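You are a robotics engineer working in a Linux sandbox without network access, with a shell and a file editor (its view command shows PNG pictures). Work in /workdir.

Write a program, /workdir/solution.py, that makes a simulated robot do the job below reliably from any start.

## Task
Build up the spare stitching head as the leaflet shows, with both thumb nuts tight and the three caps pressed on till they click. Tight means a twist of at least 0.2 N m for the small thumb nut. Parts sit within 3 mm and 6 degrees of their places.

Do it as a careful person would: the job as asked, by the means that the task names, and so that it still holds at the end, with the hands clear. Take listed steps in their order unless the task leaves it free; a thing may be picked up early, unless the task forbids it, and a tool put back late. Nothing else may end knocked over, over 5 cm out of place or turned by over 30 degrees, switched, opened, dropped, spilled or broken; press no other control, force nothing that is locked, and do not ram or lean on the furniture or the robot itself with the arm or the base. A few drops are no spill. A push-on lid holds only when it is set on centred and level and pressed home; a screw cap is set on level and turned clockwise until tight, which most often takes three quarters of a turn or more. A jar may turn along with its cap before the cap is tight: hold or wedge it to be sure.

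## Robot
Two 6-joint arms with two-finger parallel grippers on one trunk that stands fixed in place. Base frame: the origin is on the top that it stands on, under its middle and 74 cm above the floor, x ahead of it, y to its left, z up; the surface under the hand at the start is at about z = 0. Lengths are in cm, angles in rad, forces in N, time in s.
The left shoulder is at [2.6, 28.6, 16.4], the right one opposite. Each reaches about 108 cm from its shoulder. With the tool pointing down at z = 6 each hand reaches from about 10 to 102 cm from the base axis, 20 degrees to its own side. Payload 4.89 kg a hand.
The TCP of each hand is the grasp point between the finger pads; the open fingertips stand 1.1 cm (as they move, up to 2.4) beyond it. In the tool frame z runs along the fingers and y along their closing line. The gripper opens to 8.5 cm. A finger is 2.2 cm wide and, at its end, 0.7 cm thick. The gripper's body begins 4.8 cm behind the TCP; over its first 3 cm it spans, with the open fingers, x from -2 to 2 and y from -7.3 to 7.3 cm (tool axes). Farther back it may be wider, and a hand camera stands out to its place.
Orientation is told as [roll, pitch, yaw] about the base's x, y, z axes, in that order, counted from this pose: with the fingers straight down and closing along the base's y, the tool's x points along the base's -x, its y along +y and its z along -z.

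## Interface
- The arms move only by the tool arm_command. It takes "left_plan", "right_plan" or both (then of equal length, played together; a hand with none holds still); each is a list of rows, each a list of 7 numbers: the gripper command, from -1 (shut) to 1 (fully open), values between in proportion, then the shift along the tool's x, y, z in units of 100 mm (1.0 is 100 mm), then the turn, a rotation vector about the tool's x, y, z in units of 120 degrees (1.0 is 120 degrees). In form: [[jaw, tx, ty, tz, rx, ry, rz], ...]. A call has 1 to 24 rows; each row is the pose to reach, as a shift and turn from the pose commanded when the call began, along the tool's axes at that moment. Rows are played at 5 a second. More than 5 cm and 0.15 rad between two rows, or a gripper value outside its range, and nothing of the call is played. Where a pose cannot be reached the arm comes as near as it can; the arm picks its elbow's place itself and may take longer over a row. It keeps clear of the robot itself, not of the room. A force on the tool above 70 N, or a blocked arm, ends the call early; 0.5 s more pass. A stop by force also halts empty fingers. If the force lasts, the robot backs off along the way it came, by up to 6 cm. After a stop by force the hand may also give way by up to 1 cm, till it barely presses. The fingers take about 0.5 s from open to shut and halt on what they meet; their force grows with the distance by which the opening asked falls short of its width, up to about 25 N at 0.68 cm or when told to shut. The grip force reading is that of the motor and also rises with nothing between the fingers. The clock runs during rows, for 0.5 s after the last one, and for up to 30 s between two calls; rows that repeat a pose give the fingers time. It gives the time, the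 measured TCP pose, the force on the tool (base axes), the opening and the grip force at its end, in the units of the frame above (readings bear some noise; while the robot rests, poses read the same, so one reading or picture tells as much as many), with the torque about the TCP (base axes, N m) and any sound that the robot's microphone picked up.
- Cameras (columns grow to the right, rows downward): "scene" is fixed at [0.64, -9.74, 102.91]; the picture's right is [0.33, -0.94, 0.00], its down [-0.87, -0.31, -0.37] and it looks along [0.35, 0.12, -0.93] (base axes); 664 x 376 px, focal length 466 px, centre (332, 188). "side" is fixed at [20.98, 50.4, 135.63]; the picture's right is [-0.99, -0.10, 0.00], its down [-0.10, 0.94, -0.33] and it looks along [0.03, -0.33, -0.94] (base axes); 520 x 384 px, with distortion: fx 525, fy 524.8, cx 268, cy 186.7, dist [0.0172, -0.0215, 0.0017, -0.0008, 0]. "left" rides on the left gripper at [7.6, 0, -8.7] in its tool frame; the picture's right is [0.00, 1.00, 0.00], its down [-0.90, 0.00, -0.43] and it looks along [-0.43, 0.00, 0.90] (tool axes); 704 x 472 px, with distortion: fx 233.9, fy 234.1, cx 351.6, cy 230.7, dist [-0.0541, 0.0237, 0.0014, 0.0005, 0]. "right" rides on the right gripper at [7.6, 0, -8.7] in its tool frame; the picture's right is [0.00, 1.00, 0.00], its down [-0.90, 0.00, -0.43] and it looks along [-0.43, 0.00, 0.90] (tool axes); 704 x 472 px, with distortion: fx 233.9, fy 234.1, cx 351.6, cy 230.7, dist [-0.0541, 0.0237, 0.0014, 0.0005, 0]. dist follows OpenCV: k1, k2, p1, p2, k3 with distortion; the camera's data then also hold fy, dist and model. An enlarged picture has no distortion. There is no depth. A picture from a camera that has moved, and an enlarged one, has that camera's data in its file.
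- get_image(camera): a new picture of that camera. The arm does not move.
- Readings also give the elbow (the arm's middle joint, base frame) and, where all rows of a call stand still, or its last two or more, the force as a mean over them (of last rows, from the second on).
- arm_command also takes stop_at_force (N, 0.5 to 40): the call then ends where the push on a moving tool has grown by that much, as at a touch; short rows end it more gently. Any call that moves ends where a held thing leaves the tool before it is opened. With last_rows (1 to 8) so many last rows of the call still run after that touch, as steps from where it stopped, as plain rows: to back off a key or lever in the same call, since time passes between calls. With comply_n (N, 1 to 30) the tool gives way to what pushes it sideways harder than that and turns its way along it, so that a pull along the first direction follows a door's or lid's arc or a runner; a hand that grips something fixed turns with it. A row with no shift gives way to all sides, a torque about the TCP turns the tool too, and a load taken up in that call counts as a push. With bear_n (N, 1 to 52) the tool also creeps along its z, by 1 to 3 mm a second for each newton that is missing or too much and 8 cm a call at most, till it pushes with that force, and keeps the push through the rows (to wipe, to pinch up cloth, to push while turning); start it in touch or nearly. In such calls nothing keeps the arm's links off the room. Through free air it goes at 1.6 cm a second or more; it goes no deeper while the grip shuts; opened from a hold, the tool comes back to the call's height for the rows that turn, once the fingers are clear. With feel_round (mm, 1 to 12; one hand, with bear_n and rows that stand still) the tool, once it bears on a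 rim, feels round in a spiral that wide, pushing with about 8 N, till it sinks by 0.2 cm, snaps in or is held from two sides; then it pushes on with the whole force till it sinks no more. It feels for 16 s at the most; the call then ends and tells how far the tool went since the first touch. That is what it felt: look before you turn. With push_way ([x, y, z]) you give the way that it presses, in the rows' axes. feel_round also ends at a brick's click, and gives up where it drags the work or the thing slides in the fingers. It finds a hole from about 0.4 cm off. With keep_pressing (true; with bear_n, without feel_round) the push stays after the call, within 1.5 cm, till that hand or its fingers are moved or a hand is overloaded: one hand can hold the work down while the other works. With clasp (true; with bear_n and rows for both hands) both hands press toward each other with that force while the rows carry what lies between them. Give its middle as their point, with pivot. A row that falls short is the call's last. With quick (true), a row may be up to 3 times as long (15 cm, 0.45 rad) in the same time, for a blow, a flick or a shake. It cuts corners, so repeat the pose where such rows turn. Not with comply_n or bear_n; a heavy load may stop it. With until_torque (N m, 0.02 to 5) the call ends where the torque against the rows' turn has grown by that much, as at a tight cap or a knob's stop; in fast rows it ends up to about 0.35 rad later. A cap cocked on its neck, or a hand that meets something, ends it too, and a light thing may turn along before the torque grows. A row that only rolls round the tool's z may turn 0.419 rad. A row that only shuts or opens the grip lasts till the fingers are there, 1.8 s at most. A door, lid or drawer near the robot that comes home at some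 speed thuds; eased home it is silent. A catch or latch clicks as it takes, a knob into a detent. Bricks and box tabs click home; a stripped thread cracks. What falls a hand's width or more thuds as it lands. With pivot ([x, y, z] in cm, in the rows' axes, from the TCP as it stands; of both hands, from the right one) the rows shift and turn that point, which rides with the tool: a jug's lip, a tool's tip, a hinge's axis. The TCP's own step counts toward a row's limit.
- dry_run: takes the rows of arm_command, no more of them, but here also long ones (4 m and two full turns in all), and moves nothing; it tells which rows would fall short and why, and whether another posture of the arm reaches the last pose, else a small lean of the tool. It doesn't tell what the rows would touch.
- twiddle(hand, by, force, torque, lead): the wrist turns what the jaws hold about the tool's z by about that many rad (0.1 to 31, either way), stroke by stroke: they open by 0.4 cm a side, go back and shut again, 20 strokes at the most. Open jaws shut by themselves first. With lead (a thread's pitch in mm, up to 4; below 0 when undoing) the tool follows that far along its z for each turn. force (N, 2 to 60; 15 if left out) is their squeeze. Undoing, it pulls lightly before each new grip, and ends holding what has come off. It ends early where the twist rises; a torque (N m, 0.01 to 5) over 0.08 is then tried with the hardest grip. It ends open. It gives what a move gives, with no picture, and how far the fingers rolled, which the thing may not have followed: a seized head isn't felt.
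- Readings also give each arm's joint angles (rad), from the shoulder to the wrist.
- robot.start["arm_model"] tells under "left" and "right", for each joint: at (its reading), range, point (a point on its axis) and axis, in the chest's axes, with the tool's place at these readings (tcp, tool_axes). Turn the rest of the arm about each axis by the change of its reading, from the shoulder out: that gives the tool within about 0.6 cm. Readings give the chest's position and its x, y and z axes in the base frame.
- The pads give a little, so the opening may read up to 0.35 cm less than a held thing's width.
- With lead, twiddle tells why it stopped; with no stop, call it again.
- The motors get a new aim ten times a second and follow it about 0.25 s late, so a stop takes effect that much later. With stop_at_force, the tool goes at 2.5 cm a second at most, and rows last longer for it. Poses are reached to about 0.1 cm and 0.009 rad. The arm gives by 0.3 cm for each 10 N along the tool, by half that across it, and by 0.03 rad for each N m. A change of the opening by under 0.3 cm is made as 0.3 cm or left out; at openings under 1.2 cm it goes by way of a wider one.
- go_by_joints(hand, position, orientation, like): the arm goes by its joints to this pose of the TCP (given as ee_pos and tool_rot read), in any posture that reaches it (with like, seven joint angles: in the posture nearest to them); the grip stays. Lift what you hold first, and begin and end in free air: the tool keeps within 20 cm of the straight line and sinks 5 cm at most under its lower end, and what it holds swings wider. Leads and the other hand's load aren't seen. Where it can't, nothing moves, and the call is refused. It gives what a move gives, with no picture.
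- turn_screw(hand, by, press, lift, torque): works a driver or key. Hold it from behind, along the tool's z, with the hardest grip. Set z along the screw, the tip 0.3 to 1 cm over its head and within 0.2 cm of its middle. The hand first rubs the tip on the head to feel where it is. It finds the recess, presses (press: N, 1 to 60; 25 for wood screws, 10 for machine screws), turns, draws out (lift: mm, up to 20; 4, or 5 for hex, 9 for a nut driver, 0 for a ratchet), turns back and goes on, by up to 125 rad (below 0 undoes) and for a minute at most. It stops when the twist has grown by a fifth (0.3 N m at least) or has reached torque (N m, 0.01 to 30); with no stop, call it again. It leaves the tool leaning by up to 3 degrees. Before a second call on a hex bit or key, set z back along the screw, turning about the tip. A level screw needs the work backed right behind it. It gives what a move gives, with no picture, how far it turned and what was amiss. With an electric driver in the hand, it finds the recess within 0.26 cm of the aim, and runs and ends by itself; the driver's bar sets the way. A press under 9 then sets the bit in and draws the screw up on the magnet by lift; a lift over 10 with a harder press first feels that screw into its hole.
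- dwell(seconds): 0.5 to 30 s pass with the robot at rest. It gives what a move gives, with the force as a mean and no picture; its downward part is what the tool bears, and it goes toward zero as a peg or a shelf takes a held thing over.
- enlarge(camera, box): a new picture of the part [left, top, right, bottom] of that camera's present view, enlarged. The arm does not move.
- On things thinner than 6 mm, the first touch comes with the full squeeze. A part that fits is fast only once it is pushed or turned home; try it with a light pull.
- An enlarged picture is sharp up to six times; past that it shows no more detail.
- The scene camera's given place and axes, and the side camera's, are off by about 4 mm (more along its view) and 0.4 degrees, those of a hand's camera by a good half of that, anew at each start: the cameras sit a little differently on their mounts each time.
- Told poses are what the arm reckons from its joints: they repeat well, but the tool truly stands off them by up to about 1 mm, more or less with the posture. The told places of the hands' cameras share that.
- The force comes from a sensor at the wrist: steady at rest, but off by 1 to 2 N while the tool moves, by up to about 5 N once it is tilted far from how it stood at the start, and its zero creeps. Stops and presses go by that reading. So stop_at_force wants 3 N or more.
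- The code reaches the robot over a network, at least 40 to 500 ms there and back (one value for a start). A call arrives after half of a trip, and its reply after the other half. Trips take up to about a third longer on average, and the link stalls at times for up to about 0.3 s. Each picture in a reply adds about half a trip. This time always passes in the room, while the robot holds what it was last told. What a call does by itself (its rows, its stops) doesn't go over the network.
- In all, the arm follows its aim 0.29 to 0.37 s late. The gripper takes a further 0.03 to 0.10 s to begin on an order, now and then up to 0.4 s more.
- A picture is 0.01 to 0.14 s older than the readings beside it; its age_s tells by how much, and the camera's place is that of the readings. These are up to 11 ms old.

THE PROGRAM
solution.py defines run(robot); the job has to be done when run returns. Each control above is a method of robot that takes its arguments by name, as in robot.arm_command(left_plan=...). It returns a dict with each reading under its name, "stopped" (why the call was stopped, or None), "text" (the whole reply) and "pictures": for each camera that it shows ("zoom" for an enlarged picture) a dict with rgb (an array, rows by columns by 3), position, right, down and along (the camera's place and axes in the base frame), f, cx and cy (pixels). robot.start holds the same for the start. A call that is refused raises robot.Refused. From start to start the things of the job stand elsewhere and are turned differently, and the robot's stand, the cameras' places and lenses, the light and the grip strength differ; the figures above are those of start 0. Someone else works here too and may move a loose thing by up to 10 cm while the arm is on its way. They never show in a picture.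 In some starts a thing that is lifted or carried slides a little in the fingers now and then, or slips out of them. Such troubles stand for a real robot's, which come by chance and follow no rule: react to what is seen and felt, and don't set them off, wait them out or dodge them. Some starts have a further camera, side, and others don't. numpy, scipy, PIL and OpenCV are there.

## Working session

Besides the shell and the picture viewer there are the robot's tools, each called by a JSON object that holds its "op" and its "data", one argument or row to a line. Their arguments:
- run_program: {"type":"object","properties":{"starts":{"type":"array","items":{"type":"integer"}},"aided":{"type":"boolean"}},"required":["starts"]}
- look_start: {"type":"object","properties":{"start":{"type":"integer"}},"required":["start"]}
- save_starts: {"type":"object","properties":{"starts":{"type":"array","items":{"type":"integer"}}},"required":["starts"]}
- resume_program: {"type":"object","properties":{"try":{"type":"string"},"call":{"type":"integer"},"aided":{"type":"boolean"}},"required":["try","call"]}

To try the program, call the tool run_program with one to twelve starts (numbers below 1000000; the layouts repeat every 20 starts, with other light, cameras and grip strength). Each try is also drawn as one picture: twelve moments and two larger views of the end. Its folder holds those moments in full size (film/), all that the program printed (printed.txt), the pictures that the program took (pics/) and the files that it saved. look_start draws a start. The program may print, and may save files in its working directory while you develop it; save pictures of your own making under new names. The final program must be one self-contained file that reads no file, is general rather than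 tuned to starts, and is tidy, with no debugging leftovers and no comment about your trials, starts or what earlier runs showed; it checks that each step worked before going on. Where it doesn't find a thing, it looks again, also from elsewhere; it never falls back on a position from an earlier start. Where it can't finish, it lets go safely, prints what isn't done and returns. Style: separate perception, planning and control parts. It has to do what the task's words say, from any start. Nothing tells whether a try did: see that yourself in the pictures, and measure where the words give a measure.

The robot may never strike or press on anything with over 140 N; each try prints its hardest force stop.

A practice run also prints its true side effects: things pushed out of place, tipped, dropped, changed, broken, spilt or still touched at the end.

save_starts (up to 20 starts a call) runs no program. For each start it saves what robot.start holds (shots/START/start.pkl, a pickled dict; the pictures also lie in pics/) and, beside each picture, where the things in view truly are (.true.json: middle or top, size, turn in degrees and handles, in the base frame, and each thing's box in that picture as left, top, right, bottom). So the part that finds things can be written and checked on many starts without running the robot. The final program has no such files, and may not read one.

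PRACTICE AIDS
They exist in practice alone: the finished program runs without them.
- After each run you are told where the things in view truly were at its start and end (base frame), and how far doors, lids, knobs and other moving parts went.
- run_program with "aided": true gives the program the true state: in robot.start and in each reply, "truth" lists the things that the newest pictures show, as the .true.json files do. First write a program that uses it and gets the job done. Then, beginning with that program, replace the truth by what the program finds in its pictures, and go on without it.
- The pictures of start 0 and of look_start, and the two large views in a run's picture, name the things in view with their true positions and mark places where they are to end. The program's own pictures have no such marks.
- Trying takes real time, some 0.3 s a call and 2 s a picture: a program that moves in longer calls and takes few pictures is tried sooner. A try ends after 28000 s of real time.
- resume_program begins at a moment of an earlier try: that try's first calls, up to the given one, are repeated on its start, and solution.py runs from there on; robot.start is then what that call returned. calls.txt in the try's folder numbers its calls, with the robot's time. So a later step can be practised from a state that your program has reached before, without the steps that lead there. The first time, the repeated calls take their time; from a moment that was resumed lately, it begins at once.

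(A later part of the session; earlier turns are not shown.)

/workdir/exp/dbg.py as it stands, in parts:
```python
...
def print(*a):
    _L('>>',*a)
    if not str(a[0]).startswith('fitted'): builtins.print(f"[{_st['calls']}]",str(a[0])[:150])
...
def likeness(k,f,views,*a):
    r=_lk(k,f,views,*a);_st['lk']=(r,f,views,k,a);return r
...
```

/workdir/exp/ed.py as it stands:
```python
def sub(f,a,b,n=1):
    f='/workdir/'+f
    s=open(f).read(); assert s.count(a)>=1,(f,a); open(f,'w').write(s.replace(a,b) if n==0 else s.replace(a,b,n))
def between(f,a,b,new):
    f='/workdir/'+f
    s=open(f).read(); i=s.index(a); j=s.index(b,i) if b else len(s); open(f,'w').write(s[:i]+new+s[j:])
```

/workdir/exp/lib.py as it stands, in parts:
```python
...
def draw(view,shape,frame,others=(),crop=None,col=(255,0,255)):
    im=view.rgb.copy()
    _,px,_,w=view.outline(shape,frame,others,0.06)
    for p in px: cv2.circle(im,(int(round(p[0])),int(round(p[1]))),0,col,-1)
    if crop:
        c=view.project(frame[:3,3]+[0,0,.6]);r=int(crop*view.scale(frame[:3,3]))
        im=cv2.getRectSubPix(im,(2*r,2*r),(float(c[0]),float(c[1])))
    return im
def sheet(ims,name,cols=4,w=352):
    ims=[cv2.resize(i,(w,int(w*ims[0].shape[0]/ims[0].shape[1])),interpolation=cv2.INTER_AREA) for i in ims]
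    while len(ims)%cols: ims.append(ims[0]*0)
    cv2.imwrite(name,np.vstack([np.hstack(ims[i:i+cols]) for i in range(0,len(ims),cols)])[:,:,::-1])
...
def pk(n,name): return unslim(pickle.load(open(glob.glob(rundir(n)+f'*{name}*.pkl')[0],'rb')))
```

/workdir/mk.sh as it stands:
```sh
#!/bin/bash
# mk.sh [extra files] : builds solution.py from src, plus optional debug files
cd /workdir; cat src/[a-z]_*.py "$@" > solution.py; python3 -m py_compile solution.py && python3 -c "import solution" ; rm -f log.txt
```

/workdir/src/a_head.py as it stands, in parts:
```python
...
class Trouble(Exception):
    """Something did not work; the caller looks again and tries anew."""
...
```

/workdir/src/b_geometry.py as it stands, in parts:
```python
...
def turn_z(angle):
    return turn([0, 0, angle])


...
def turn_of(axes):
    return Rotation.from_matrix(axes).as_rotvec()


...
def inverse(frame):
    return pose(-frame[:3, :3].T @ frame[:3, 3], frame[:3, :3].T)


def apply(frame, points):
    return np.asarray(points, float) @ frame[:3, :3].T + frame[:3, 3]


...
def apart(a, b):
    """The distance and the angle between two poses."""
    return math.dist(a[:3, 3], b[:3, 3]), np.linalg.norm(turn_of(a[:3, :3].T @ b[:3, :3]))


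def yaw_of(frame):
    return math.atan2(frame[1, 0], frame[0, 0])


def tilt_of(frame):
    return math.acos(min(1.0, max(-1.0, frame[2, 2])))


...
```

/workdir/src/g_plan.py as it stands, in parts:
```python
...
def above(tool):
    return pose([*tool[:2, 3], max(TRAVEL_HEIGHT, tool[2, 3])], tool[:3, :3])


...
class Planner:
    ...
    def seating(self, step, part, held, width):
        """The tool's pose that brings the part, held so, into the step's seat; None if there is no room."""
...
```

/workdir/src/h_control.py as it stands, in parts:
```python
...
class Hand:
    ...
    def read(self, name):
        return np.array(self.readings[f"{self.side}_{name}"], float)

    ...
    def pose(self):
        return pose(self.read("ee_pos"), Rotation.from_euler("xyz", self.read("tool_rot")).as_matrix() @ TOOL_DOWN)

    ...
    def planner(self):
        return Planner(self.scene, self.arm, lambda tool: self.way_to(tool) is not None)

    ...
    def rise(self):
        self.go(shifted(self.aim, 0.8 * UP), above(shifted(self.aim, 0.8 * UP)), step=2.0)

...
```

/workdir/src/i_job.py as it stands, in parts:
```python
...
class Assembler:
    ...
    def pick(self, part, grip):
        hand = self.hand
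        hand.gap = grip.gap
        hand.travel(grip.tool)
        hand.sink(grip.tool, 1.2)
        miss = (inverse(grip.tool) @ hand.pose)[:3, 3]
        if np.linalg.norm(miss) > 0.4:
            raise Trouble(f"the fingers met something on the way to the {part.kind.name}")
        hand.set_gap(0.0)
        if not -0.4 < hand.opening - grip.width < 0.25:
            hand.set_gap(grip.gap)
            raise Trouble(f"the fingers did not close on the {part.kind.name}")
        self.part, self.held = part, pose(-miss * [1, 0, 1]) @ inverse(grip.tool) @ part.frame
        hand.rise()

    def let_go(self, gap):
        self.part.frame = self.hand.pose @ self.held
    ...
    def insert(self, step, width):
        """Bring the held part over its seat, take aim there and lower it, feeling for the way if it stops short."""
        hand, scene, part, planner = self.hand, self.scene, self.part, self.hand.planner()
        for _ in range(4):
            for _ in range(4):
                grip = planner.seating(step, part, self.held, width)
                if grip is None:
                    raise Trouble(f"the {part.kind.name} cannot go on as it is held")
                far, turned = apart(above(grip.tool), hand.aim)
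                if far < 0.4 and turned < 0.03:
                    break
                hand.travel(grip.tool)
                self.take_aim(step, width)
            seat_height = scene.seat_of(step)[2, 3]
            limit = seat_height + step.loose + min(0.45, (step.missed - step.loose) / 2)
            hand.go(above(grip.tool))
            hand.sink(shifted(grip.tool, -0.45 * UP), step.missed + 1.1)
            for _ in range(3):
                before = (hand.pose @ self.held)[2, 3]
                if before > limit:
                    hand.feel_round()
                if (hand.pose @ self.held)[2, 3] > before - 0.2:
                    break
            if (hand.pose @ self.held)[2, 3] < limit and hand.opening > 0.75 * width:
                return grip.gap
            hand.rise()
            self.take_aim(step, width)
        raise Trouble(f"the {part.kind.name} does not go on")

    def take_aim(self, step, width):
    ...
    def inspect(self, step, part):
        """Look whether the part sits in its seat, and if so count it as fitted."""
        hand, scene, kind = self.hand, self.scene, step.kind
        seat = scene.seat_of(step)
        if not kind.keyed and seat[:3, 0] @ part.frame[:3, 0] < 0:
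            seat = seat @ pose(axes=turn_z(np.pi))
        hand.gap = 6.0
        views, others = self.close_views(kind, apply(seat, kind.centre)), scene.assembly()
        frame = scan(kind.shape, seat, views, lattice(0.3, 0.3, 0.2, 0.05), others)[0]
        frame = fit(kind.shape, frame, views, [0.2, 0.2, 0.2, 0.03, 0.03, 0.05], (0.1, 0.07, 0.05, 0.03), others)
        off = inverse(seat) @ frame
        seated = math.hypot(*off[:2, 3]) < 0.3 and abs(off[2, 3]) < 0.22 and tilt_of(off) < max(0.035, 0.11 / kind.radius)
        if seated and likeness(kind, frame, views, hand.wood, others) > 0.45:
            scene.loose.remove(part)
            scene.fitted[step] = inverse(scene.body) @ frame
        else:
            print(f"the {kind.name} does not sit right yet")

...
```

```bash
cd /workdir; cat runs/016_start103/log.txt | cut -c1-260
```

```text
[  27] setting [37.2  13.02] [32.77 12.9   1.2 ] 0.77
[  40]    calibrate 0.85 [32.04 12.94  1.2 ] [-0.26  0.11 -0.28] [-0.15 -0.11  0.04]
[  57]    calibrate 0.84 [32.14 13.05  1.2 ] [-0.01 -0.36 -0.34] [0.31 0.15 0.15]
[  57] survey body [32.14 13.05  1.2 ] -90 leaf [(array([54.  , 11.53]), array([-19.28,  22.87]))] 
bender bar 52.2,46.0 0.88 t2; crank arm 42.0,5.6 0.90 t1; crank cap 50.8,11.0 0.98 t1; drive link 26.9,39.9 0.98 t3; driver bar 40.5,39.9 0.96 t1; face plate 33.5,39.9 0.90 t2; feed roller 52.9,-20.1 0.87 t1; feed roller 44.3,-4.8 0.87 t1; roller cap 18.3,25.9
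[  71]    locate bender bar [52.24 46.04  1.87] moved [ 0.02  0.07 -0.03] tilt 0 score 0.82
[  79]   picked left gap 4.6 cost -1.64 lean 0 op 3.2
[  83]    measure_hold [-0.18  0.01 -0.  ] [0. 0. 0.] 0.8
[  84]    measure_body [-0.05 -0.14  0.  ] 0.75
[  89]    measure_hold [0.1  0.06 0.02] [0. 0. 0.] 0.87
[  90]    measure_body [-0.04  0.02  0.02] 0.89
[  92]    arm_command {'stop_at_force': 5} stopped in row 19 (left hand): FORCE
[  93]    arm_command {'bear_n': 10, 'feel_round': 3.5} the left tool went since the first touch: [0.06, 0.03, -0.46] | stopped in row 3 (left hand): it sank and bears again, or is held from two sides
[  93]   inserted [-0.03  0.01 -0.12]
[ 103] >> the bender bar does not sit right yet
[ 103]   inspect bender bar [-23.98  20.47  -3.46] 6.6 0.65 177
[ 111]    locate bender bar [32.11 21.88  4.8 ] moved [ 0.06 -0.1  -0.01] tilt 0 score 0.86
[ 117]   picked left gap 4.6 cost -0.64 lean 0 op 3.2
[ 120]    arm_command {'stop_at_force': 5} stopped in row 18 (left hand): FORCE
[ 121]    arm_command {'bear_n': 10, 'feel_round': 3.5} the left tool went since the first touch: [-0.01, -0.07, -0.52] | stopped in row 3 (left hand): it sank and bears again, or is held from two sides
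[ 121]   inserted [ 0.05  0.05 -0.18]
[ 131] >> the bender bar does not sit right yet
[ 131]   inspect bender bar [ 0.08  0.05 -0.13] 1.6 0.86 231
[ 139]    locate bender bar [32.03 21.92  4.91] moved [-0.04  0.01  0.17] tilt 2 score 0.86
[ 145]   picked left gap 4.6 cost -0.56 lean 2 op 3.2
[ 149]    measure_hold [ 0.03 -0.01  0.1 ] [0. 0. 0.] 0.85
[ 150]    measure_body [ 0.03 -0.01 -0.01] 0.76
[ 152]    arm_command {'stop_at_force': 5} stopped in row 18 (left hand): FORCE
[ 153]    arm_command {'bear_n': 10, 'feel_round': 3.5} the left tool went since the first touch: [-0.03, -0.03, -0.61] | stopped in row 3 (left hand): it sank and bears again, or is held from two sides
[ 153]   inserted [ 0.01 -0.01 -0.17]
[ 163]   inspect bender bar [ 0.01 -0.06 -0.06] 1.6 0.89 280
[ 163] >> fitted the bender bar
[ 171]    locate crank arm [41.92  5.5   1.78] moved [-0.11 -0.09 -0.01] tilt 0 score 0.86
[ 179]   picked left gap 3.6 cost -1.54 lean 0 op 2.18
[ 183]    measure_hold [-0.07 -0.06  0.09] [0. 0. 0.] 0.77
[ 184]    measure_body [-0.03  0.02 -0.02] 0.88
[ 186]    arm_command {'stop_at_force': 5} stopped in row 24 (left hand): FORCE
[ 186]   inserted [ 0.02  0.02 -0.09]
[ 196]   inspect crank arm [-0.01  0.02  0.01] 1.0 0.78 319
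[ 196] >> fitted the crank arm
[ 204]    locate driver bar [40.56 39.94  2.07] moved [0.04 0.01 0.01] tilt 0 score 0.78
[ 212]   picked left gap 2.8 cost -1.5 lean 0 op 1.4
[ 216]    measure_hold [-0.05  0.04  0.04] [0. 0. 0.] 0.8
[ 217]    measure_body [ 0.   -0.03  0.02] 0.89
[ 219]    arm_command {'stop_at_force': 5} stopped in row 15 (left hand): FORCE
[ 220]    arm_command {'bear_n': 10, 'feel_round': 3.5} the left tool went since the first touch: [-0.04, -0.06, -1.0] | stopped in row 3 (left hand): it sank and bears again, or is held from two sides
[ 220]   inserted [ 0.06  0.06 -0.1 ]
[ 230] >> the driver bar does not sit right yet
[ 230]   inspect driver bar [-17.93   8.67  -3.48] 1.1 0.73 376
[ 238]    locate driver bar [32.03 21.85  5.44] moved [ 0.   -0.06  0.03] tilt 3 score 0.8
[ 245]   picked left gap 2.8 cost -1.23 lean 3 op 1.4
[ 249]    measure_hold [-0.01  0.01 -0.02] [0. 0. 0.] 0.87
[ 250]    measure_body [0.06 0.02 0.01] 0.78
[ 252]    arm_command {'stop_at_force': 5} stopped in row 16 (left hand): FORCE
[ 253]    arm_command {'bear_n': 10, 'feel_round': 3.5} the left tool went since the first touch: [0.07, 0.04, -0.97] | stopped in row 3 (left hand): it sank and bears again, or is held from two sides
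[ 253]   inserted [-0.01  0.08 -0.06]
[ 263]   inspect driver bar [-0.05  0.03 -0.11] 1.7 0.88 419
[ 263] >> fitted the driver bar
[ 277]    locate drive link [27.14 40.08  2.28] moved [0.22 0.15 0.68] tilt 0 score 0.8
[ 285]   picked right gap 3.2 cost -1.63 lean 0 op 1.79
[ 289]    measure_hold [ 0.01 -0.01  0.01] [0. 0. 0.] 0.9
[ 290]    measure_body [ 0.03  0.13 -0.01] 0.88
[ 292]    arm_command {'stop_at_force': 5} stopped in row 22 (right hand): FORCE
[ 292]   inserted [ 0.   -0.03 -0.01]
[ 302]   inspect drive link [ 0.   -0.02 -0.04] 0.8 0.84 467
[ 302] >> fitted the drive link
[ 310]    locate wire roller [45.23 10.78  1.77] moved [ 0.11  0.14 -0.03] tilt 0 score 0.93
[ 318]   picked right gap 3.0 cost -1.62 lean 0 op 1.56
[ 322]    measure_hold [-0.03  0.04 -0.03] [0. 0. 0.] 0.85
[ 323]    measure_body [-0.01 -0.01 -0.01] 0.99
[ 326]    arm_command {'stop_at_force': 5} stopped in row 4 (right hand): FORCE
[ 326]   inserted [ 0.   -0.05  0.03]
[ 336]   inspect wire roller [0.01 0.02 0.03] 0.1 0.64 508
[ 336] >> fitted the wire roller
[ 344]    locate wire roller [ 46.42 -11.97   1.9 ] moved [0.07 0.12 0.11] tilt 0 score 0.89
[ 352]   picked right gap 3.0 cost -1.65 lean 0 op 1.6
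[ 356]    measure_hold [-0.01  0.09  0.06] [0. 0. 0.] 0.8
[ 357]    measure_body [ 0.03  0.02 -0.  ] 0.91
[ 360]    arm_command {'stop_at_force': 5} stopped in row 4 (right hand): FORCE
[ 360]   inserted [-0.01  0.01  0.02]
[ 370]   inspect wire roller [0.   0.05 0.04] 0.8 0.66 548
[ 370] >> fitted the wire roller
[ 378]    locate wire roller [ 41.54 -28.35   1.81] moved [-0.    0.08  0.01] tilt 0 score 0.95
[ 386]   picked right gap 3.0 cost -1.65 lean 0 op 1.6
[ 390]    measure_hold [ 0.03  0.05 -0.  ] [0. 0. 0.] 0.77
[ 391]    measure_body [ 0.02 -0.01  0.  ] 0.86
[ 394]    arm_command {'stop_at_force': 5} stopped in row 4 (right hand): FORCE
[ 394]   inserted [-0.    0.01  0.02]
[ 404]   inspect wire roller [-0.02 -0.    0.04] 0.0 0.96 584
[ 404] >> fitted the wire roller
[ 412]    locate feed roller [44.34 -4.74  1.92] moved [-0.01  0.03  0.02] tilt 0 score 0.87
[ 420]   picked right gap 4.8 cost -1.65 lean 0 op 3.31
[ 424]    measure_hold [-0.04  0.06 -0.05] [0. 0. 0.] 0.88
[ 425]    measure_body [-0.01  0.01  0.01] 0.88
[ 428]    arm_command {'stop_at_force': 5} stopped in row 7 (right hand): FORCE
[ 428]   inserted [0.01 0.04 0.05]
[ 438]   inspect feed roller [0.01 0.04 0.02] 0.2 0.59 627
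[ 438] >> fitted the feed roller
[ 446]    locate feed roller [ 52.85 -20.08   1.93] moved [-0.05  0.05  0.03] tilt 0 score 0.87
[ 454]   picked right gap 4.8 cost -1.65 lean 0 op 3.35
[ 458]    measure_hold [ 0.02  0.08 -0.  ] [0. 0. 0.] 0.9
[ 459]    measure_body [-0.   -0.02 -0.01] 0.91
[ 462]    arm_command {'stop_at_force': 5} stopped in row 7 (right hand): FORCE
[ 462]   inserted [-0.02  0.02  0.03]
[ 472]   inspect feed roller [0.04 0.01 0.02] 0.1 0.87 669
[ 472] >> fitted the feed roller
[ 480]    locate roller cap [22.44 -2.15  1.8 ] moved [ 0.09  0.17 -0.  ] tilt 0 score 0.81
[ 488]   picked right gap 3.1 cost -1.65 lean 0 op 1.68
[ 492]    measure_hold [ 0.    0.07 -0.03] [0. 0. 0.] 0.76
[ 493]    measure_body [-0.   -0.01  0.01] 0.89
[ 495]    arm_command {'stop_at_force': 5} stopped in row 20 (right hand): FORCE
[ 495]   inserted [-0.08  0.01  0.19]
[ 499]    arm_command {'stop_at_force': 5} stopped in row 11 (right hand): FORCE
[ 500]    arm_command {'bear_n': 25} heard: snap
[ 501]   pressed 25 [33.85  7.03 10.  ] True
[ 510]   inspect roller cap [-0.03 -0.02  0.1 ] 0.6 0.61 721
[ 510] >> fitted the roller cap
[ 518]    locate roller cap [18.46 26.1   0.6 ] moved [ 0.12  0.21 -0.  ] tilt 0 score 0.63
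[ 526]   picked right gap 2.5 cost -1.64 lean 0 op 1.68
[ 530]    measure_hold [ 0.04  0.07 -0.04] [0. 0. 0.] 0.76
[ 531]    measure_body [ 0.    0.03 -0.01] 0.91
[ 533]    arm_command {'stop_at_force': 5} stopped in row 20 (right hand): FORCE
[ 533]   inserted [-0.01  0.02  0.22]
[ 537]    arm_command {'stop_at_force': 5} stopped in row 11 (right hand): FORCE
[ 538]    arm_command {'bear_n': 25} heard: snap
[ 539]   pressed 25 [30.39  7.04  9.94] True
[ 548]   inspect roller cap [ 0.02 -0.01  0.11] 0.5 0.7 772
[ 548] >> fitted the roller cap
[ 556]    locate crank cap [50.83 11.16  1.84] moved [0.05 0.19 0.04] tilt 0 score 0.84
[ 564] >> the fingers did not close on the crank cap; looking again
[ 587] setting [37.   12.95] [32.02 12.92  1.2 ] 0.91
[ 587] survey body [32.02 12.92  1.2 ] -90 leaf [(array([54.  , 11.53]), array([-19.28,  22.87]))] 
crank cap 45.7,8.5 0.98 t1; face plate 33.3,40.0 0.93 t6; swivel's holder 46.5,14.0 0.89 t1; thumb nut 37.0,-24.2 0.96 t2; thumb nut 36.5,-18.9 0.92 t0; wire swivel 49.1,28.3 0.98 t180
[ 595]    locate crank cap [45.72  8.57  1.79] moved [ 0.02  0.08 -0.01] tilt 0 score 0.82
[ 603]   picked left gap 2.9 cost -1.65 lean 0 op 1.48
[ 607]    measure_hold [-0.05 -0.05 -0.06] [0. 0. 0.] 0.69
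[ 608]    measure_body [ 0.04  0.04 -0.  ] 0.92
[ 610]    arm_command {'stop_at_force': 5} stopped in row 18 (left hand): FORCE
[ 610]   inserted [0.06 0.05 0.18]
[ 614]    arm_command {'stop_at_force': 5} stopped in row 11 (left hand): FORCE
[ 615]    arm_command {'bear_n': 25} heard: snap
[ 616]   pressed 25 [33.7  12.3  10.93] True
[ 625]   inspect crank cap [ 0.06 -0.02  0.05] 0.6 0.83 868
[ 625] >> fitted the crank cap
[ 633]    locate face plate [33.55 39.95  2.29] moved [ 0.23 -0.08  0.67] tilt 0 score 0.85
[ 641]   picked left gap 5.8 cost -1.52 lean 0 op 4.41
[ 645]    measure_hold [-0.05 -0.07  0.02] [0. 0. 0.] 0.87
[ 646]    measure_body [ 0.01 -0.02  0.  ] 0.79
[ 649]    arm_command {'stop_at_force': 5} stopped in row 5 (left hand): FORCE
[ 649]   inserted [-0.02 -0.02 -0.02]
[ 659]   inspect face plate [-0.03  0.02 -0.  ] 0.8 0.91 906
[ 659] >> fitted the face plate
[ 667]    locate thumb nut [ 36.46 -18.84   1.93] moved [-0.01  0.03  0.04] tilt 0 score 0.86
[ 675]   picked left gap 4.0 cost -1.65 lean 0 op 2.57
[ 679]    measure_hold [-0.02 -0.06  0.06] [0. 0. 0.] 0.89
[ 680]    measure_body [0.01 0.   0.02] 0.85
[ 682]    arm_command {'stop_at_force': 5} stopped in row 17 (left hand): FORCE
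[ 682]   inserted [-0.01  0.01  0.61]
[ 683]    twiddle {'hand': 'left', 'by': 16, 'force': 15, 'torque': 0.3, 'lead': 1.0} fingers rolled: 16.005 | strokes: 7
[ 684]    twiddle {'hand': 'left', 'by': 16, 'force': 15, 'torque': 0.3, 'lead': 1.0} fingers rolled: 16.005 | strokes: 7
[ 685]    twiddle {'hand': 'left', 'by': 16, 'force': 15, 'torque': 0.3, 'lead': 1.0} fingers rolled: 6.074 | strokes: 5 | stopped: the twist at the wrist rose to the torque asked for
[ 695]   inspect thumb nut [-0.02 -0.04  0.03] 0.1 0.78 1211
[ 695] >> fitted the thumb nut
[ 703]    locate thumb nut [ 36.99 -24.25   1.91] moved [-0.04 -0.05  0.01] tilt 0 score 0.85
[ 711]   picked left gap 4.0 cost -1.65 lean 0 op 2.54
[ 715]    measure_hold [ 0.03 -0.03  0.07] [0. 0. 0.] 0.9
[ 716]    measure_body [-0.02  0.02 -0.01] 0.88
[ 718]    arm_command {'stop_at_force': 5} stopped in row 17 (left hand): FORCE
[ 718]   inserted [-0.03  0.06  0.59]
[ 719]    twiddle {'hand': 'left', 'by': 16, 'force': 15, 'torque': 0.3, 'lead': 1.0} fingers rolled: 16.005 | strokes: 7
[ 720]    twiddle {'hand': 'left', 'by': 16, 'force': 15, 'torque': 0.3, 'lead': 1.0} fingers rolled: 16.005 | strokes: 7
[ 721]    twiddle {'hand': 'left', 'by': 16, 'force': 15, 'torque': 0.3, 'lead': 1.0} fingers rolled: 5.603 | strokes: 5 | stopped: the twist at the wrist rose to the torque asked for
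[ 731]   inspect thumb nut [ 0.01 -0.    0.03] 0.0 0.75 1530
[ 731] >> fitted the thumb nut
[ 739]    locate wire swivel [49.16 28.36  2.32] moved [0.05 0.04 0.02] tilt 0 score 0.82
[ 747]   picked left gap 2.8 cost -1.65 lean 0 op 1.36
[ 751]    measure_hold [ 0.01 -0.02 -0.01] [0. 0. 0.] 0.81
[ 752]    measure_body [-0.01 -0.01  0.  ] 0.84
[ 754]    arm_command {'stop_at_force': 5} stopped in row 18 (left hand): FORCE
[ 754]   inserted [ 0.01  0.   -0.03]
[ 764]   inspect wire swivel [ 0.03 -0.02 -0.03] 0.7 0.81 1564
[ 764] >> fitted the wire swivel
[ 768] >> the stitching head is built up
```

View /workdir/runs/016_start103/film.png

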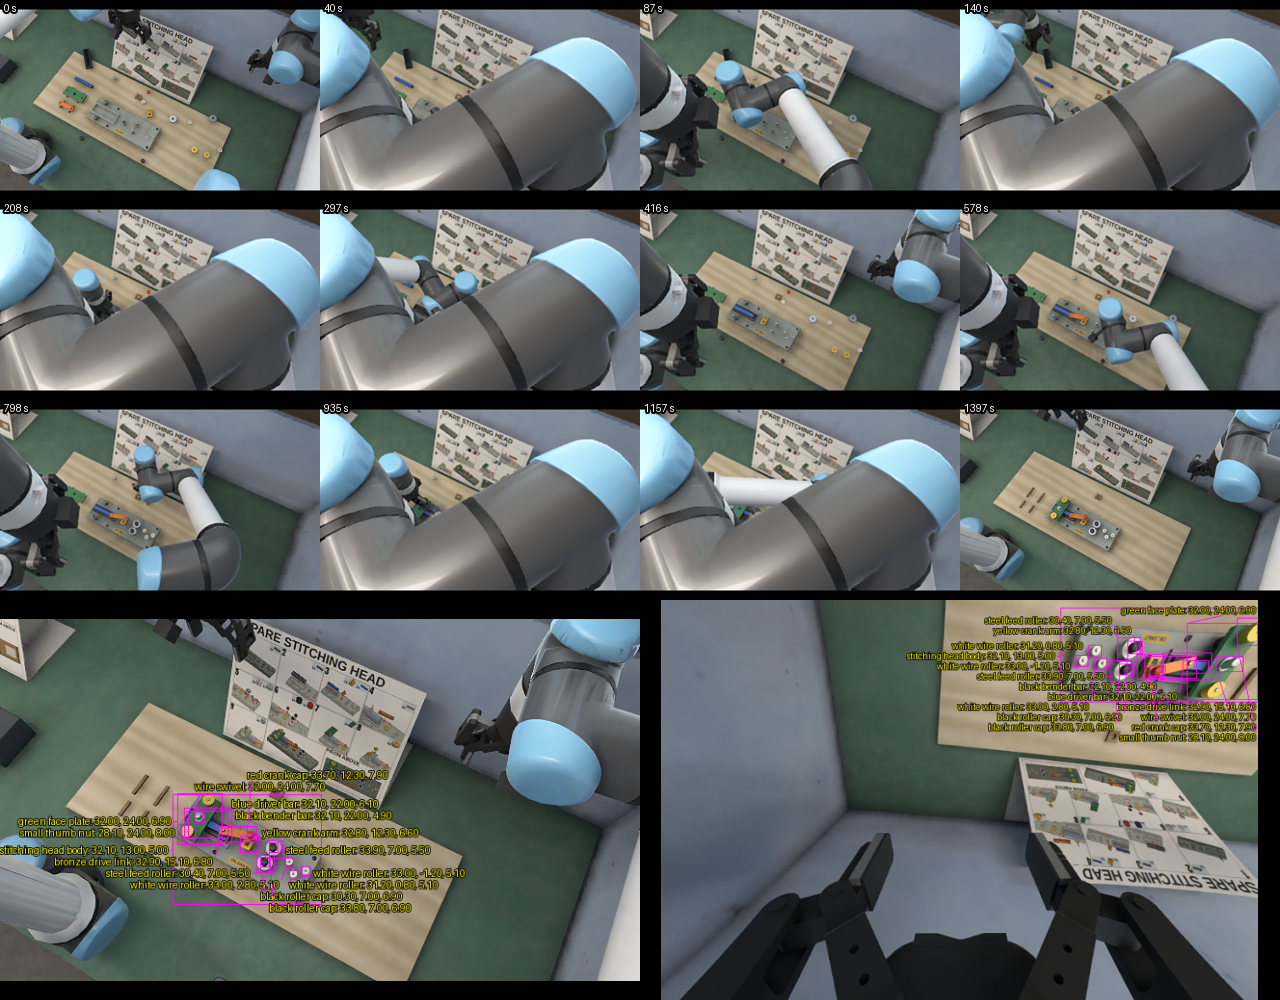

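```bash
cd /workdir; sed -n 680,687p runs/016_start103/calls.txt; cat > exp/e2.py <<'EOF'
exec(open('/workdir/exp/lib.py').read())
ims=[]
for n in ('0131','0163','0263'):
    k,f,views,wood,others=pk(16,n+'_inspect')
    print(np.degrees(turn_of(others[0][1][:3,:3].T@f[:3,:3]@turn_z(-yaw_of(inverse(others[0][1])@f)))))
    for v in views: ims.append(draw(v,k.shape,f,others))
sheet(ims,'v/a.png',2,704)
EOF
python3 exp/e2.py
```

```text
680 967.1 s enlarge
681 968.5 s arm_command
682 972.5 s arm_command
683 1034.9 s twiddle
684 1097.9 s twiddle
685 1134.8 s twiddle
686 1136.3 s arm_command
687 1137.8 s arm_command
[-1.55 -0.13 -0.  ]
[-1.56  0.13  0.  ]
[-1.64 -0.51 -0.01]
```

View /workdir/v/a.png

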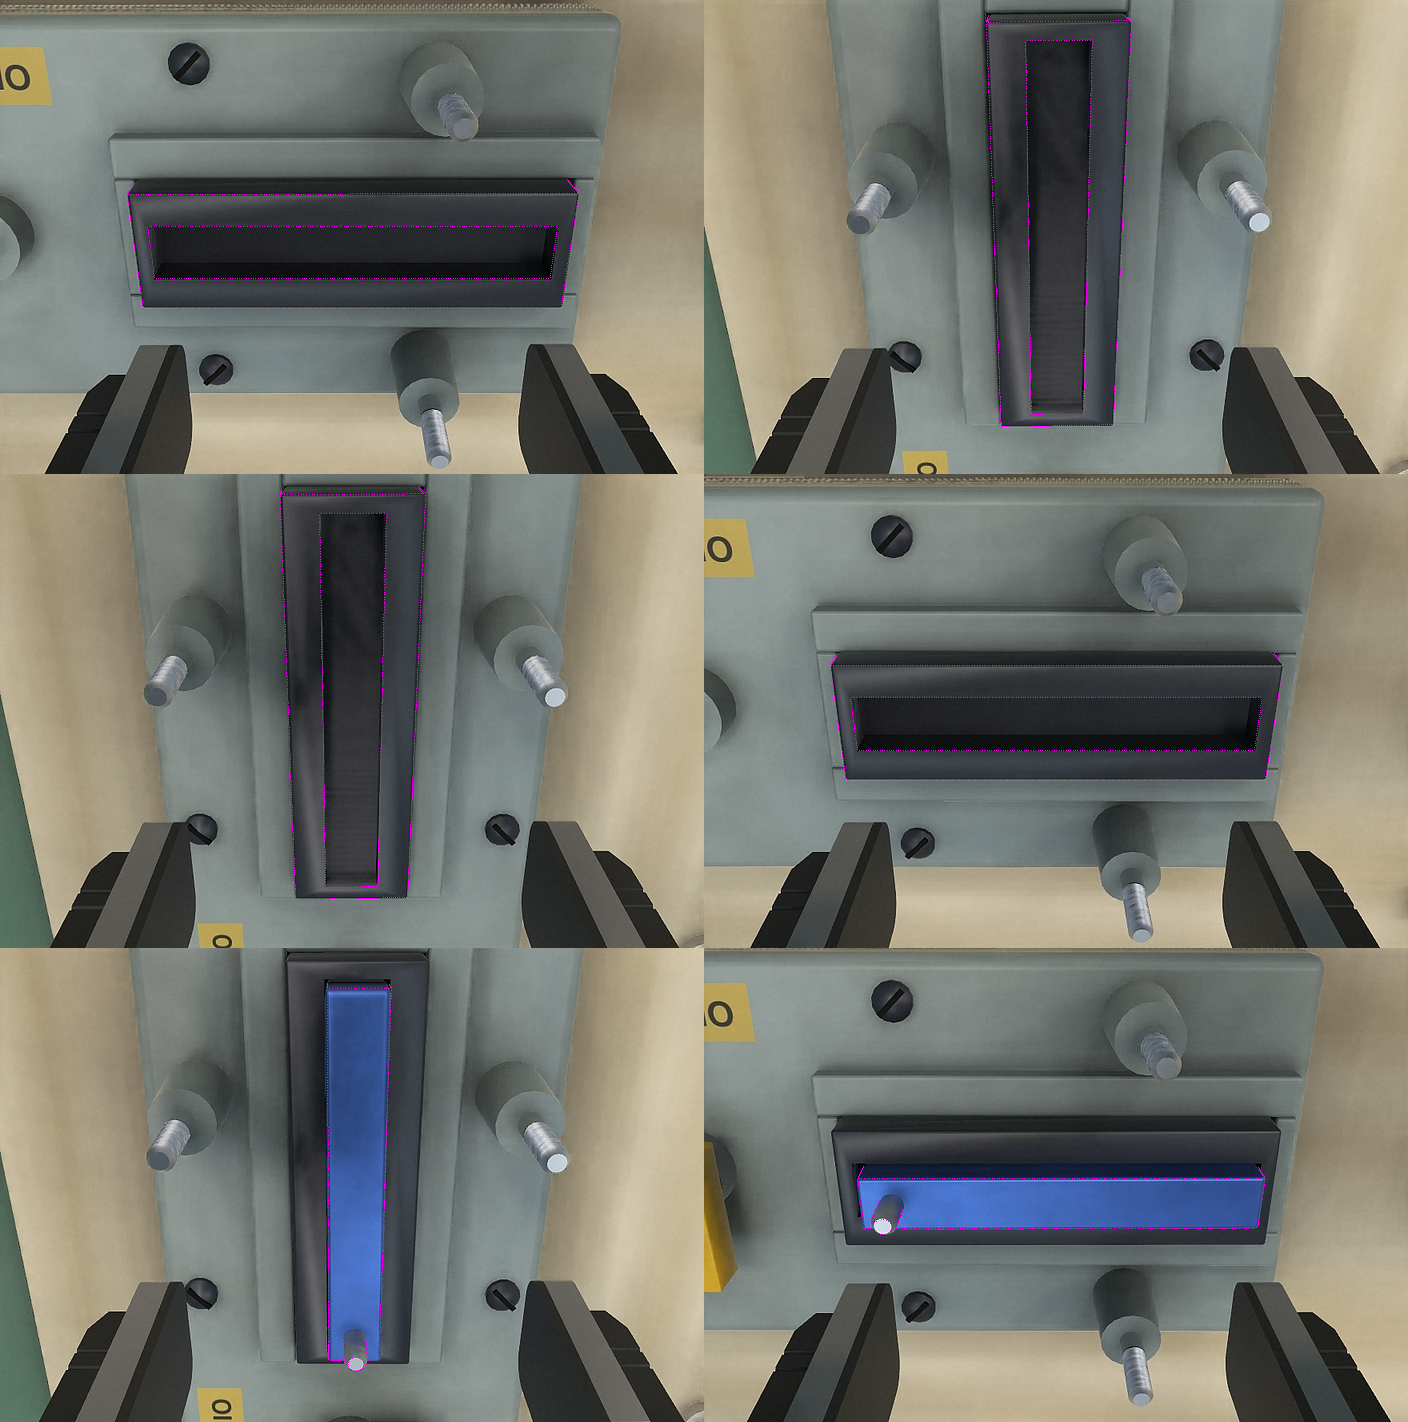

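```bash
cd /workdir; python3 - <<'EOF'
exec(open('/workdir/exp/ed.py').read())
sub('src/i_job.py','''        seated = math.hypot(*off[:2, 3]) < 0.3 and abs(off[2, 3]) < 0.22 and tilt_of(off) < max(0.035, 0.11 / kind.radius)
        if seated and likeness(kind, frame, views, hand.wood, others) > 0.45:
            scene.loose.remove(part)
            scene.fitted[step] = inverse(scene.body) @ frame
        else:
''','''        rise = np.abs(apply(off, kind.skin) - kind.skin)[:, 2].max()
        seated = math.hypot(*off[:2, 3]) < 0.3 and rise < 0.28 and tilt_of(off) < 0.1
        if likeness(kind, frame, views, hand.wood, others) > 0.45 and seated:
            top = apply(off, [0, 0, kind.height])
            scene.loose.remove(part)
            scene.fitted[step] = inverse(scene.body) @ seat @ pose([*top[:2], 0], turn_z(yaw_of(off)))
        else:
''')
sub('src/i_job.py','''            for _ in range(4):
                grip = planner.seating(step, part, self.held, width)
                if grip is None:
                    raise Trouble(f"the {part.kind.name} cannot go on as it is held")
                far, turned = apart(above(grip.tool), hand.aim)
                if far < 0.4 and turned < 0.03:
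                    break
''','''            for looks in range(4):
                grip = planner.seating(step, part, self.held, width)
                if grip is None:
                    raise Trouble(f"the {part.kind.name} cannot go on as it is held")
                far, turned = apart(above(grip.tool), hand.aim)
                if looks and far < 0.4 and turned < 0.03:
                    break
''')
sub('src/i_job.py','''            hand.rise()
            self.take_aim(step, width)
        raise''','''            hand.rise()
        raise''')
EOF
./mk.sh exp/dbg.py; git add -A src exp mk.sh >/dev/null; git commit -qm "first full success"
```

```text
bash: git: command not found
bash: git: command not found
```

{"op": "run_program", "data": {
  "starts": [200,201,207,216],
  "aided": true
}}

```text
start 200: the program crashed; ended at 453 s after 256 calls; force stops 0; side effects: wire roller is still touched; picture: runs/017_start200/film.png
truly, at the start (base frame, cm): stitching head body middle [27.1, 8.0, 5.0], turned -90.0 degrees; black bender bar middle [44.9, 39.7, 1.9], turned 35.0 degrees; blue driver bar middle [34.6, 35.7, 2.7], turned -109.0 degrees; yellow crank arm middle [45.9, 12.2, 2.6], turned 175.0 degrees; bronze drive link middle [22.1, 35.0, 2.3], turned -90.0 degrees; steel feed roller middle [42.5, -6.0, 1.9], turned 149.0 degrees; steel feed roller middle [48.8, -22.5, 1.6], turned 61.0 degrees; white wire roller middle [47.1, 4.8, 1.8], turned -89.0 degrees; white wire roller middle [49.9, -26.2, 0.8], turned -88.0 degrees; white wire roller middle [26.7, -24.2, 1.8], turned -164.0 degrees; green face plate middle [28.6, 35.0, 2.3], turned -90.0 degrees; wire swivel middle [46.3, 17.3, 2.4], turned -154.0 degrees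; red crank cap middle [36.1, -2.7, 1.8], turned -164.0 degrees; black roller cap middle [15.1, -26.5, 0.6], turned 105.0 degrees; small thumb nut middle [42.0, -29.3, 1.9], turned -180.0 degrees; black roller cap middle [20.7, -10.4, 1.8], turned -167.0 degrees
truly, at the end (base frame, cm): stitching head body middle [27.1, 8.0, 5.0], turned -90.0 degrees; black bender bar middle [27.1, 17.0, 4.9], turned -90.0 degrees; blue driver bar middle [27.1, 17.0, 6.1], turned -90.0 degrees; yellow crank arm middle [27.8, 7.3, 6.6], turned -90.0 degrees; bronze drive link middle [28.0, 10.1, 6.8], turned -74.0 degrees; steel feed roller middle [42.5, -6.0, 1.9], turned 149.0 degrees; steel feed roller middle [48.8, -22.5, 1.6], turned 61.0 degrees; white wire roller middle [47.1, 4.8, 11.5], turned -89.0 degrees; white wire roller middle [49.9, -26.2, 0.8], turned -88.0 degrees; white wire roller middle [26.2, -4.2, 5.1], turned 166.0 degrees; green face plate middle [28.6, 35.0, 2.3], turned -90.0 degrees; wire swivel middle [46.3, 17.3, 2.4], turned -154.0 degrees; red crank cap middle [36.1, -2.7, 1.8], turned -164.0 degrees; black roller cap middle [15.1, -26.5, 0.6], turned 105.0 degrees; small thumb nut middle [42.0, -29.3, 1.9], turned -180.0 degrees; black roller cap middle [20.7, -10.4, 1.8], turned -167.0 degrees
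solution.py:1766: RuntimeWarning: invalid value encountered in arccos
  _meth(Assembler,'pick',lambda r,s,p,g:('  picked',s.hand.side,'gap',round(g.gap,1),'cost',round(g.cost,2),'lean',round(np.degrees(np.arccos(-g.tool[2,2]))),'op',s.hand.opening))
Traceback (most recent call last):
  File "solution.py", line 1779, in run
    try: _run(_Robot(robot))
         ~~~~^^^^^^^^^^^^^^^
  File "solution.py", line 1712, in run
    if not assembler.carry_out(step):
           ~~~~~~~~~~~~~~~~~~~^^^^^^
  File "solution.py", line 1691, in carry_out
    self.attempt(step)
    ~~~~~~~~~~~~^^^^^^
  File "solution.py", line 1655, in attempt
    self.pick(part, grip)
    ~~~~~~~~~^^^^^^^^^^^^
  File "solution.py", line 1762, in g
    r=f(s,*a,**k);_L(*show(r,s,*a));return r
                      ~~~~^^^^^^^^
  File "solution.py", line 1766, in <lambda>
    _meth(Assembler,'pick',lambda r,s,p,g:('  picked',s.hand.side,'gap',round(g.gap,1),'cost',round(g.cost,2),'lean',round(np.degrees(np.arccos(-g.tool[2,2]))),'op',s.hand.opening))
                                                                                                                     ~~~~~^^^^^^^^^^^^^^^^^^^^^^^^^^^^^^^^^^^^^
ValueError: cannot convert float NaN to integer

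start 201: the program ran to its end; ended at 1801 s after 763 calls; force stops 0; side effects: none; picture: runs/017_start201/film.png
truly, at the start (base frame, cm): stitching head body middle [32.1, 13.0, 5.0], turned -90.0 degrees; black bender bar middle [51.1, 43.0, 1.9], turned 177.0 degrees; blue driver bar middle [39.9, 46.4, 2.7], turned 78.0 degrees; yellow crank arm middle [41.6, 10.4, 2.6], turned 1.0 degrees; bronze drive link middle [27.1, 40.0, 2.3], turned -90.0 degrees; steel feed roller middle [48.7, -5.0, 1.9], turned 69.0 degrees; steel feed roller middle [37.7, -19.3, 1.9], turned -87.0 degrees; white wire roller middle [48.8, 2.4, 1.8], turned -25.0 degrees; white wire roller middle [48.8, -9.6, 1.8], turned -1.0 degrees; white wire roller middle [52.5, -13.7, 1.8], turned -129.0 degrees; green face plate middle [33.6, 40.0, 2.3], turned -90.0 degrees; wire swivel middle [50.3, 32.7, 2.4], turned 120.0 degrees; red crank cap middle [40.1, -4.8, 1.8], turned 147.0 degrees; black roller cap middle [13.5, 8.5, 0.6], turned -158.0 degrees; small thumb nut middle [33.7, -6.3, 1.9], turned 39.0 degrees; black roller cap middle [17.2, 9.0, 0.6], turned 129.0 degrees
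truly, at the end (base frame, cm): stitching head body middle [32.1, 13.0, 5.0], turned -90.0 degrees; black bender bar middle [32.0, 22.0, 4.9], turned -90.0 degrees; blue driver bar middle [32.0, 22.1, 6.1], turned -90.0 degrees; yellow crank arm middle [32.8, 12.3, 6.6], turned -89.0 degrees; bronze drive link middle [32.9, 15.2, 6.8], turned -72.0 degrees; steel feed roller middle [33.8, 7.1, 5.5], turned 85.0 degrees; steel feed roller middle [30.3, 7.0, 5.5], turned -88.0 degrees; white wire roller middle [31.2, 0.8, 5.1], turned 35.0 degrees; white wire roller middle [32.9, 2.8, 5.1], turned 13.0 degrees; white wire roller middle [33.0, -1.2, 5.1], turned -38.0 degrees; green face plate middle [32.0, 24.0, 6.9], turned -180.0 degrees; wire swivel middle [32.0, 24.0, 7.7], turned 105.0 degrees; red crank cap middle [33.7, 12.3, 7.9], turned 173.0 degrees; black roller cap middle [33.8, 7.0, 6.9], turned 180.0 degrees; small thumb nut middle [36.1, 24.0, 8.0], turned 73.0 degrees; black roller cap middle [30.3, 7.0, 6.9], turned 81.0 degrees
[169] the driver bar cannot go on as it is held; looking again
[763] the stitching head is built up

start 207: the program ran to its end; ended at 1333 s after 684 calls; force stops 0; side effects: none; picture: runs/017_start207/film.png
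truly, at the start (base frame, cm): stitching head body middle [32.1, 3.0, 5.0], turned -90.0 degrees; black bender bar middle [44.1, 26.8, 1.9], turned -4.0 degrees; blue driver bar middle [42.5, 36.9, 2.7], turned -84.0 degrees; yellow crank arm middle [43.2, -12.7, 2.6], turned 67.0 degrees; bronze drive link middle [27.1, 30.0, 2.3], turned -90.0 degrees; steel feed roller middle [49.0, -8.1, 1.9], turned -170.0 degrees; steel feed roller middle [34.5, -24.5, 1.9], turned 174.0 degrees; white wire roller middle [44.8, -2.7, 1.8], turned -37.0 degrees; white wire roller middle [40.4, -28.3, 1.8], turned 21.0 degrees; white wire roller middle [44.8, -33.5, 1.8], turned -172.0 degrees; green face plate middle [33.6, 30.0, 2.3], turned -90.0 degrees; wire swivel middle [44.4, 19.2, 2.4], turned -162.0 degrees; red crank cap middle [52.2, -18.5, 1.8], turned 170.0 degrees; black roller cap middle [5.1, -21.4, 0.6], turned 75.0 degrees; small thumb nut middle [44.1, -23.9, 1.9], turned 145.0 degrees; black roller cap middle [19.8, -20.2, 0.8], turned -90.0 degrees
truly, at the end (base frame, cm): stitching head body middle [32.1, 3.0, 5.0], turned -90.0 degrees; black bender bar middle [32.1, 12.0, 4.9], turned 90.0 degrees; blue driver bar middle [32.1, 11.9, 6.1], turned -90.0 degrees; yellow crank arm middle [32.8, 2.3, 6.6], turned -90.0 degrees; bronze drive link middle [33.0, 5.0, 6.8], turned -73.0 degrees; steel feed roller middle [33.8, -3.0, 5.5], turned -151.0 degrees; steel feed roller middle [30.4, -3.0, 5.5], turned 175.0 degrees; white wire roller middle [31.2, -9.2, 5.1], turned -67.0 degrees; white wire roller middle [33.0, -7.2, 5.1], turned 51.0 degrees; white wire roller middle [33.0, -11.2, 5.1], turned 158.0 degrees; green face plate middle [32.0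, 14.0, 6.9], turned 179.0 degrees; wire swivel middle [32.0, 14.0, 7.7], turned -160.0 degrees; red crank cap middle [33.8, 2.3, 7.9], turned 161.0 degrees; black roller cap middle [30.4, -3.0, 6.9], turned 106.0 degrees; small thumb nut middle [36.1, 14.0, 8.0], turned 147.0 degrees; black roller cap middle [33.9, -3.0, 6.9], turned -160.0 degrees
[684] the stitching head is built up

start 216: the program ran to its end; ended at 1590 s after 798 calls; force stops 0; side effects: none; picture: runs/017_start216/film.png
truly, at the start (base frame, cm): stitching head body middle [27.1, 8.0, 5.0], turned -90.0 degrees; black bender bar middle [49.4, 37.0, 1.4], turned -88.0 degrees; blue driver bar middle [39.3, 41.7, 2.7], turned -44.0 degrees; yellow crank arm middle [42.7, 0.0, 2.6], turned 51.0 degrees; bronze drive link middle [22.1, 35.0, 2.3], turned -90.0 degrees; steel feed roller middle [41.4, -6.4, 1.9], turned -2.0 degrees; steel feed roller middle [37.0, -22.4, 1.9], turned 33.0 degrees; white wire roller middle [38.4, -2.1, 1.8], turned 162.0 degrees; white wire roller middle [43.4, -16.6, 1.8], turned -124.0 degrees; white wire roller middle [49.7, -23.0, 0.8], turned -88.0 degrees; green face plate middle [28.6, 35.0, 2.3], turned -90.0 degrees; wire swivel middle [37.8, 4.4, 2.4], turned -107.0 degrees; red crank cap middle [44.8, 25.7, 1.8], turned -113.0 degrees; black roller cap middle [14.9, -8.2, 0.6], turned -54.0 degrees; small thumb nut middle [34.1, -29.8, 1.9], turned -111.0 degrees; black roller cap middle [13.4, -4.7, 0.6], turned -39.0 degrees
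truly, at the end (base frame, cm): stitching head body middle [27.1, 8.0, 5.0], turned -90.0 degrees; black bender bar middle [27.1, 17.0, 4.9], turned -90.0 degrees; blue driver bar middle [27.1, 17.0, 6.1], turned -90.0 degrees; yellow crank arm middle [27.9, 7.3, 6.6], turned -90.0 degrees; bronze drive link middle [28.0, 10.1, 6.8], turned -72.0 degrees; steel feed roller middle [28.8, 2.0, 5.5], turned -1.0 degrees; steel feed roller middle [25.3, 2.0, 5.5], turned 78.0 degrees; white wire roller middle [26.3, -4.2, 5.1], turned 135.0 degrees; white wire roller middle [28.0, -2.2, 5.1], turned 176.0 degrees; white wire roller middle [28.0, -6.2, 5.1], turned -114.0 degrees; green face plate middle [28.6, 35.0, 2.3], turned -90.0 degrees; wire swivel middle [37.8, 4.4, 2.4], turned -107.0 degrees; red crank cap middle [44.8, 25.7, 1.8], turned -113.0 degrees; black roller cap middle [14.9, -8.2, 0.6], turned -54.0 degrees; small thumb nut middle [34.1, -29.8, 1.9], turned -111.0 degrees; black roller cap middle [28.9, 2.0, 6.9], turned 110.0 degrees
[97] the bender bar does not sit right yet
[252] the fingers did not close on the wire roller; looking again
[625] neither hand can get at the roller cap; looking again
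[669] neither hand can get at the roller cap; looking again
[713] neither hand can get at the roller cap; looking again
[760] neither hand can get at the roller cap; looking again
[798] not done: roller cap, crank cap, face plate, thumb nut, thumb nut, wire swivel
```

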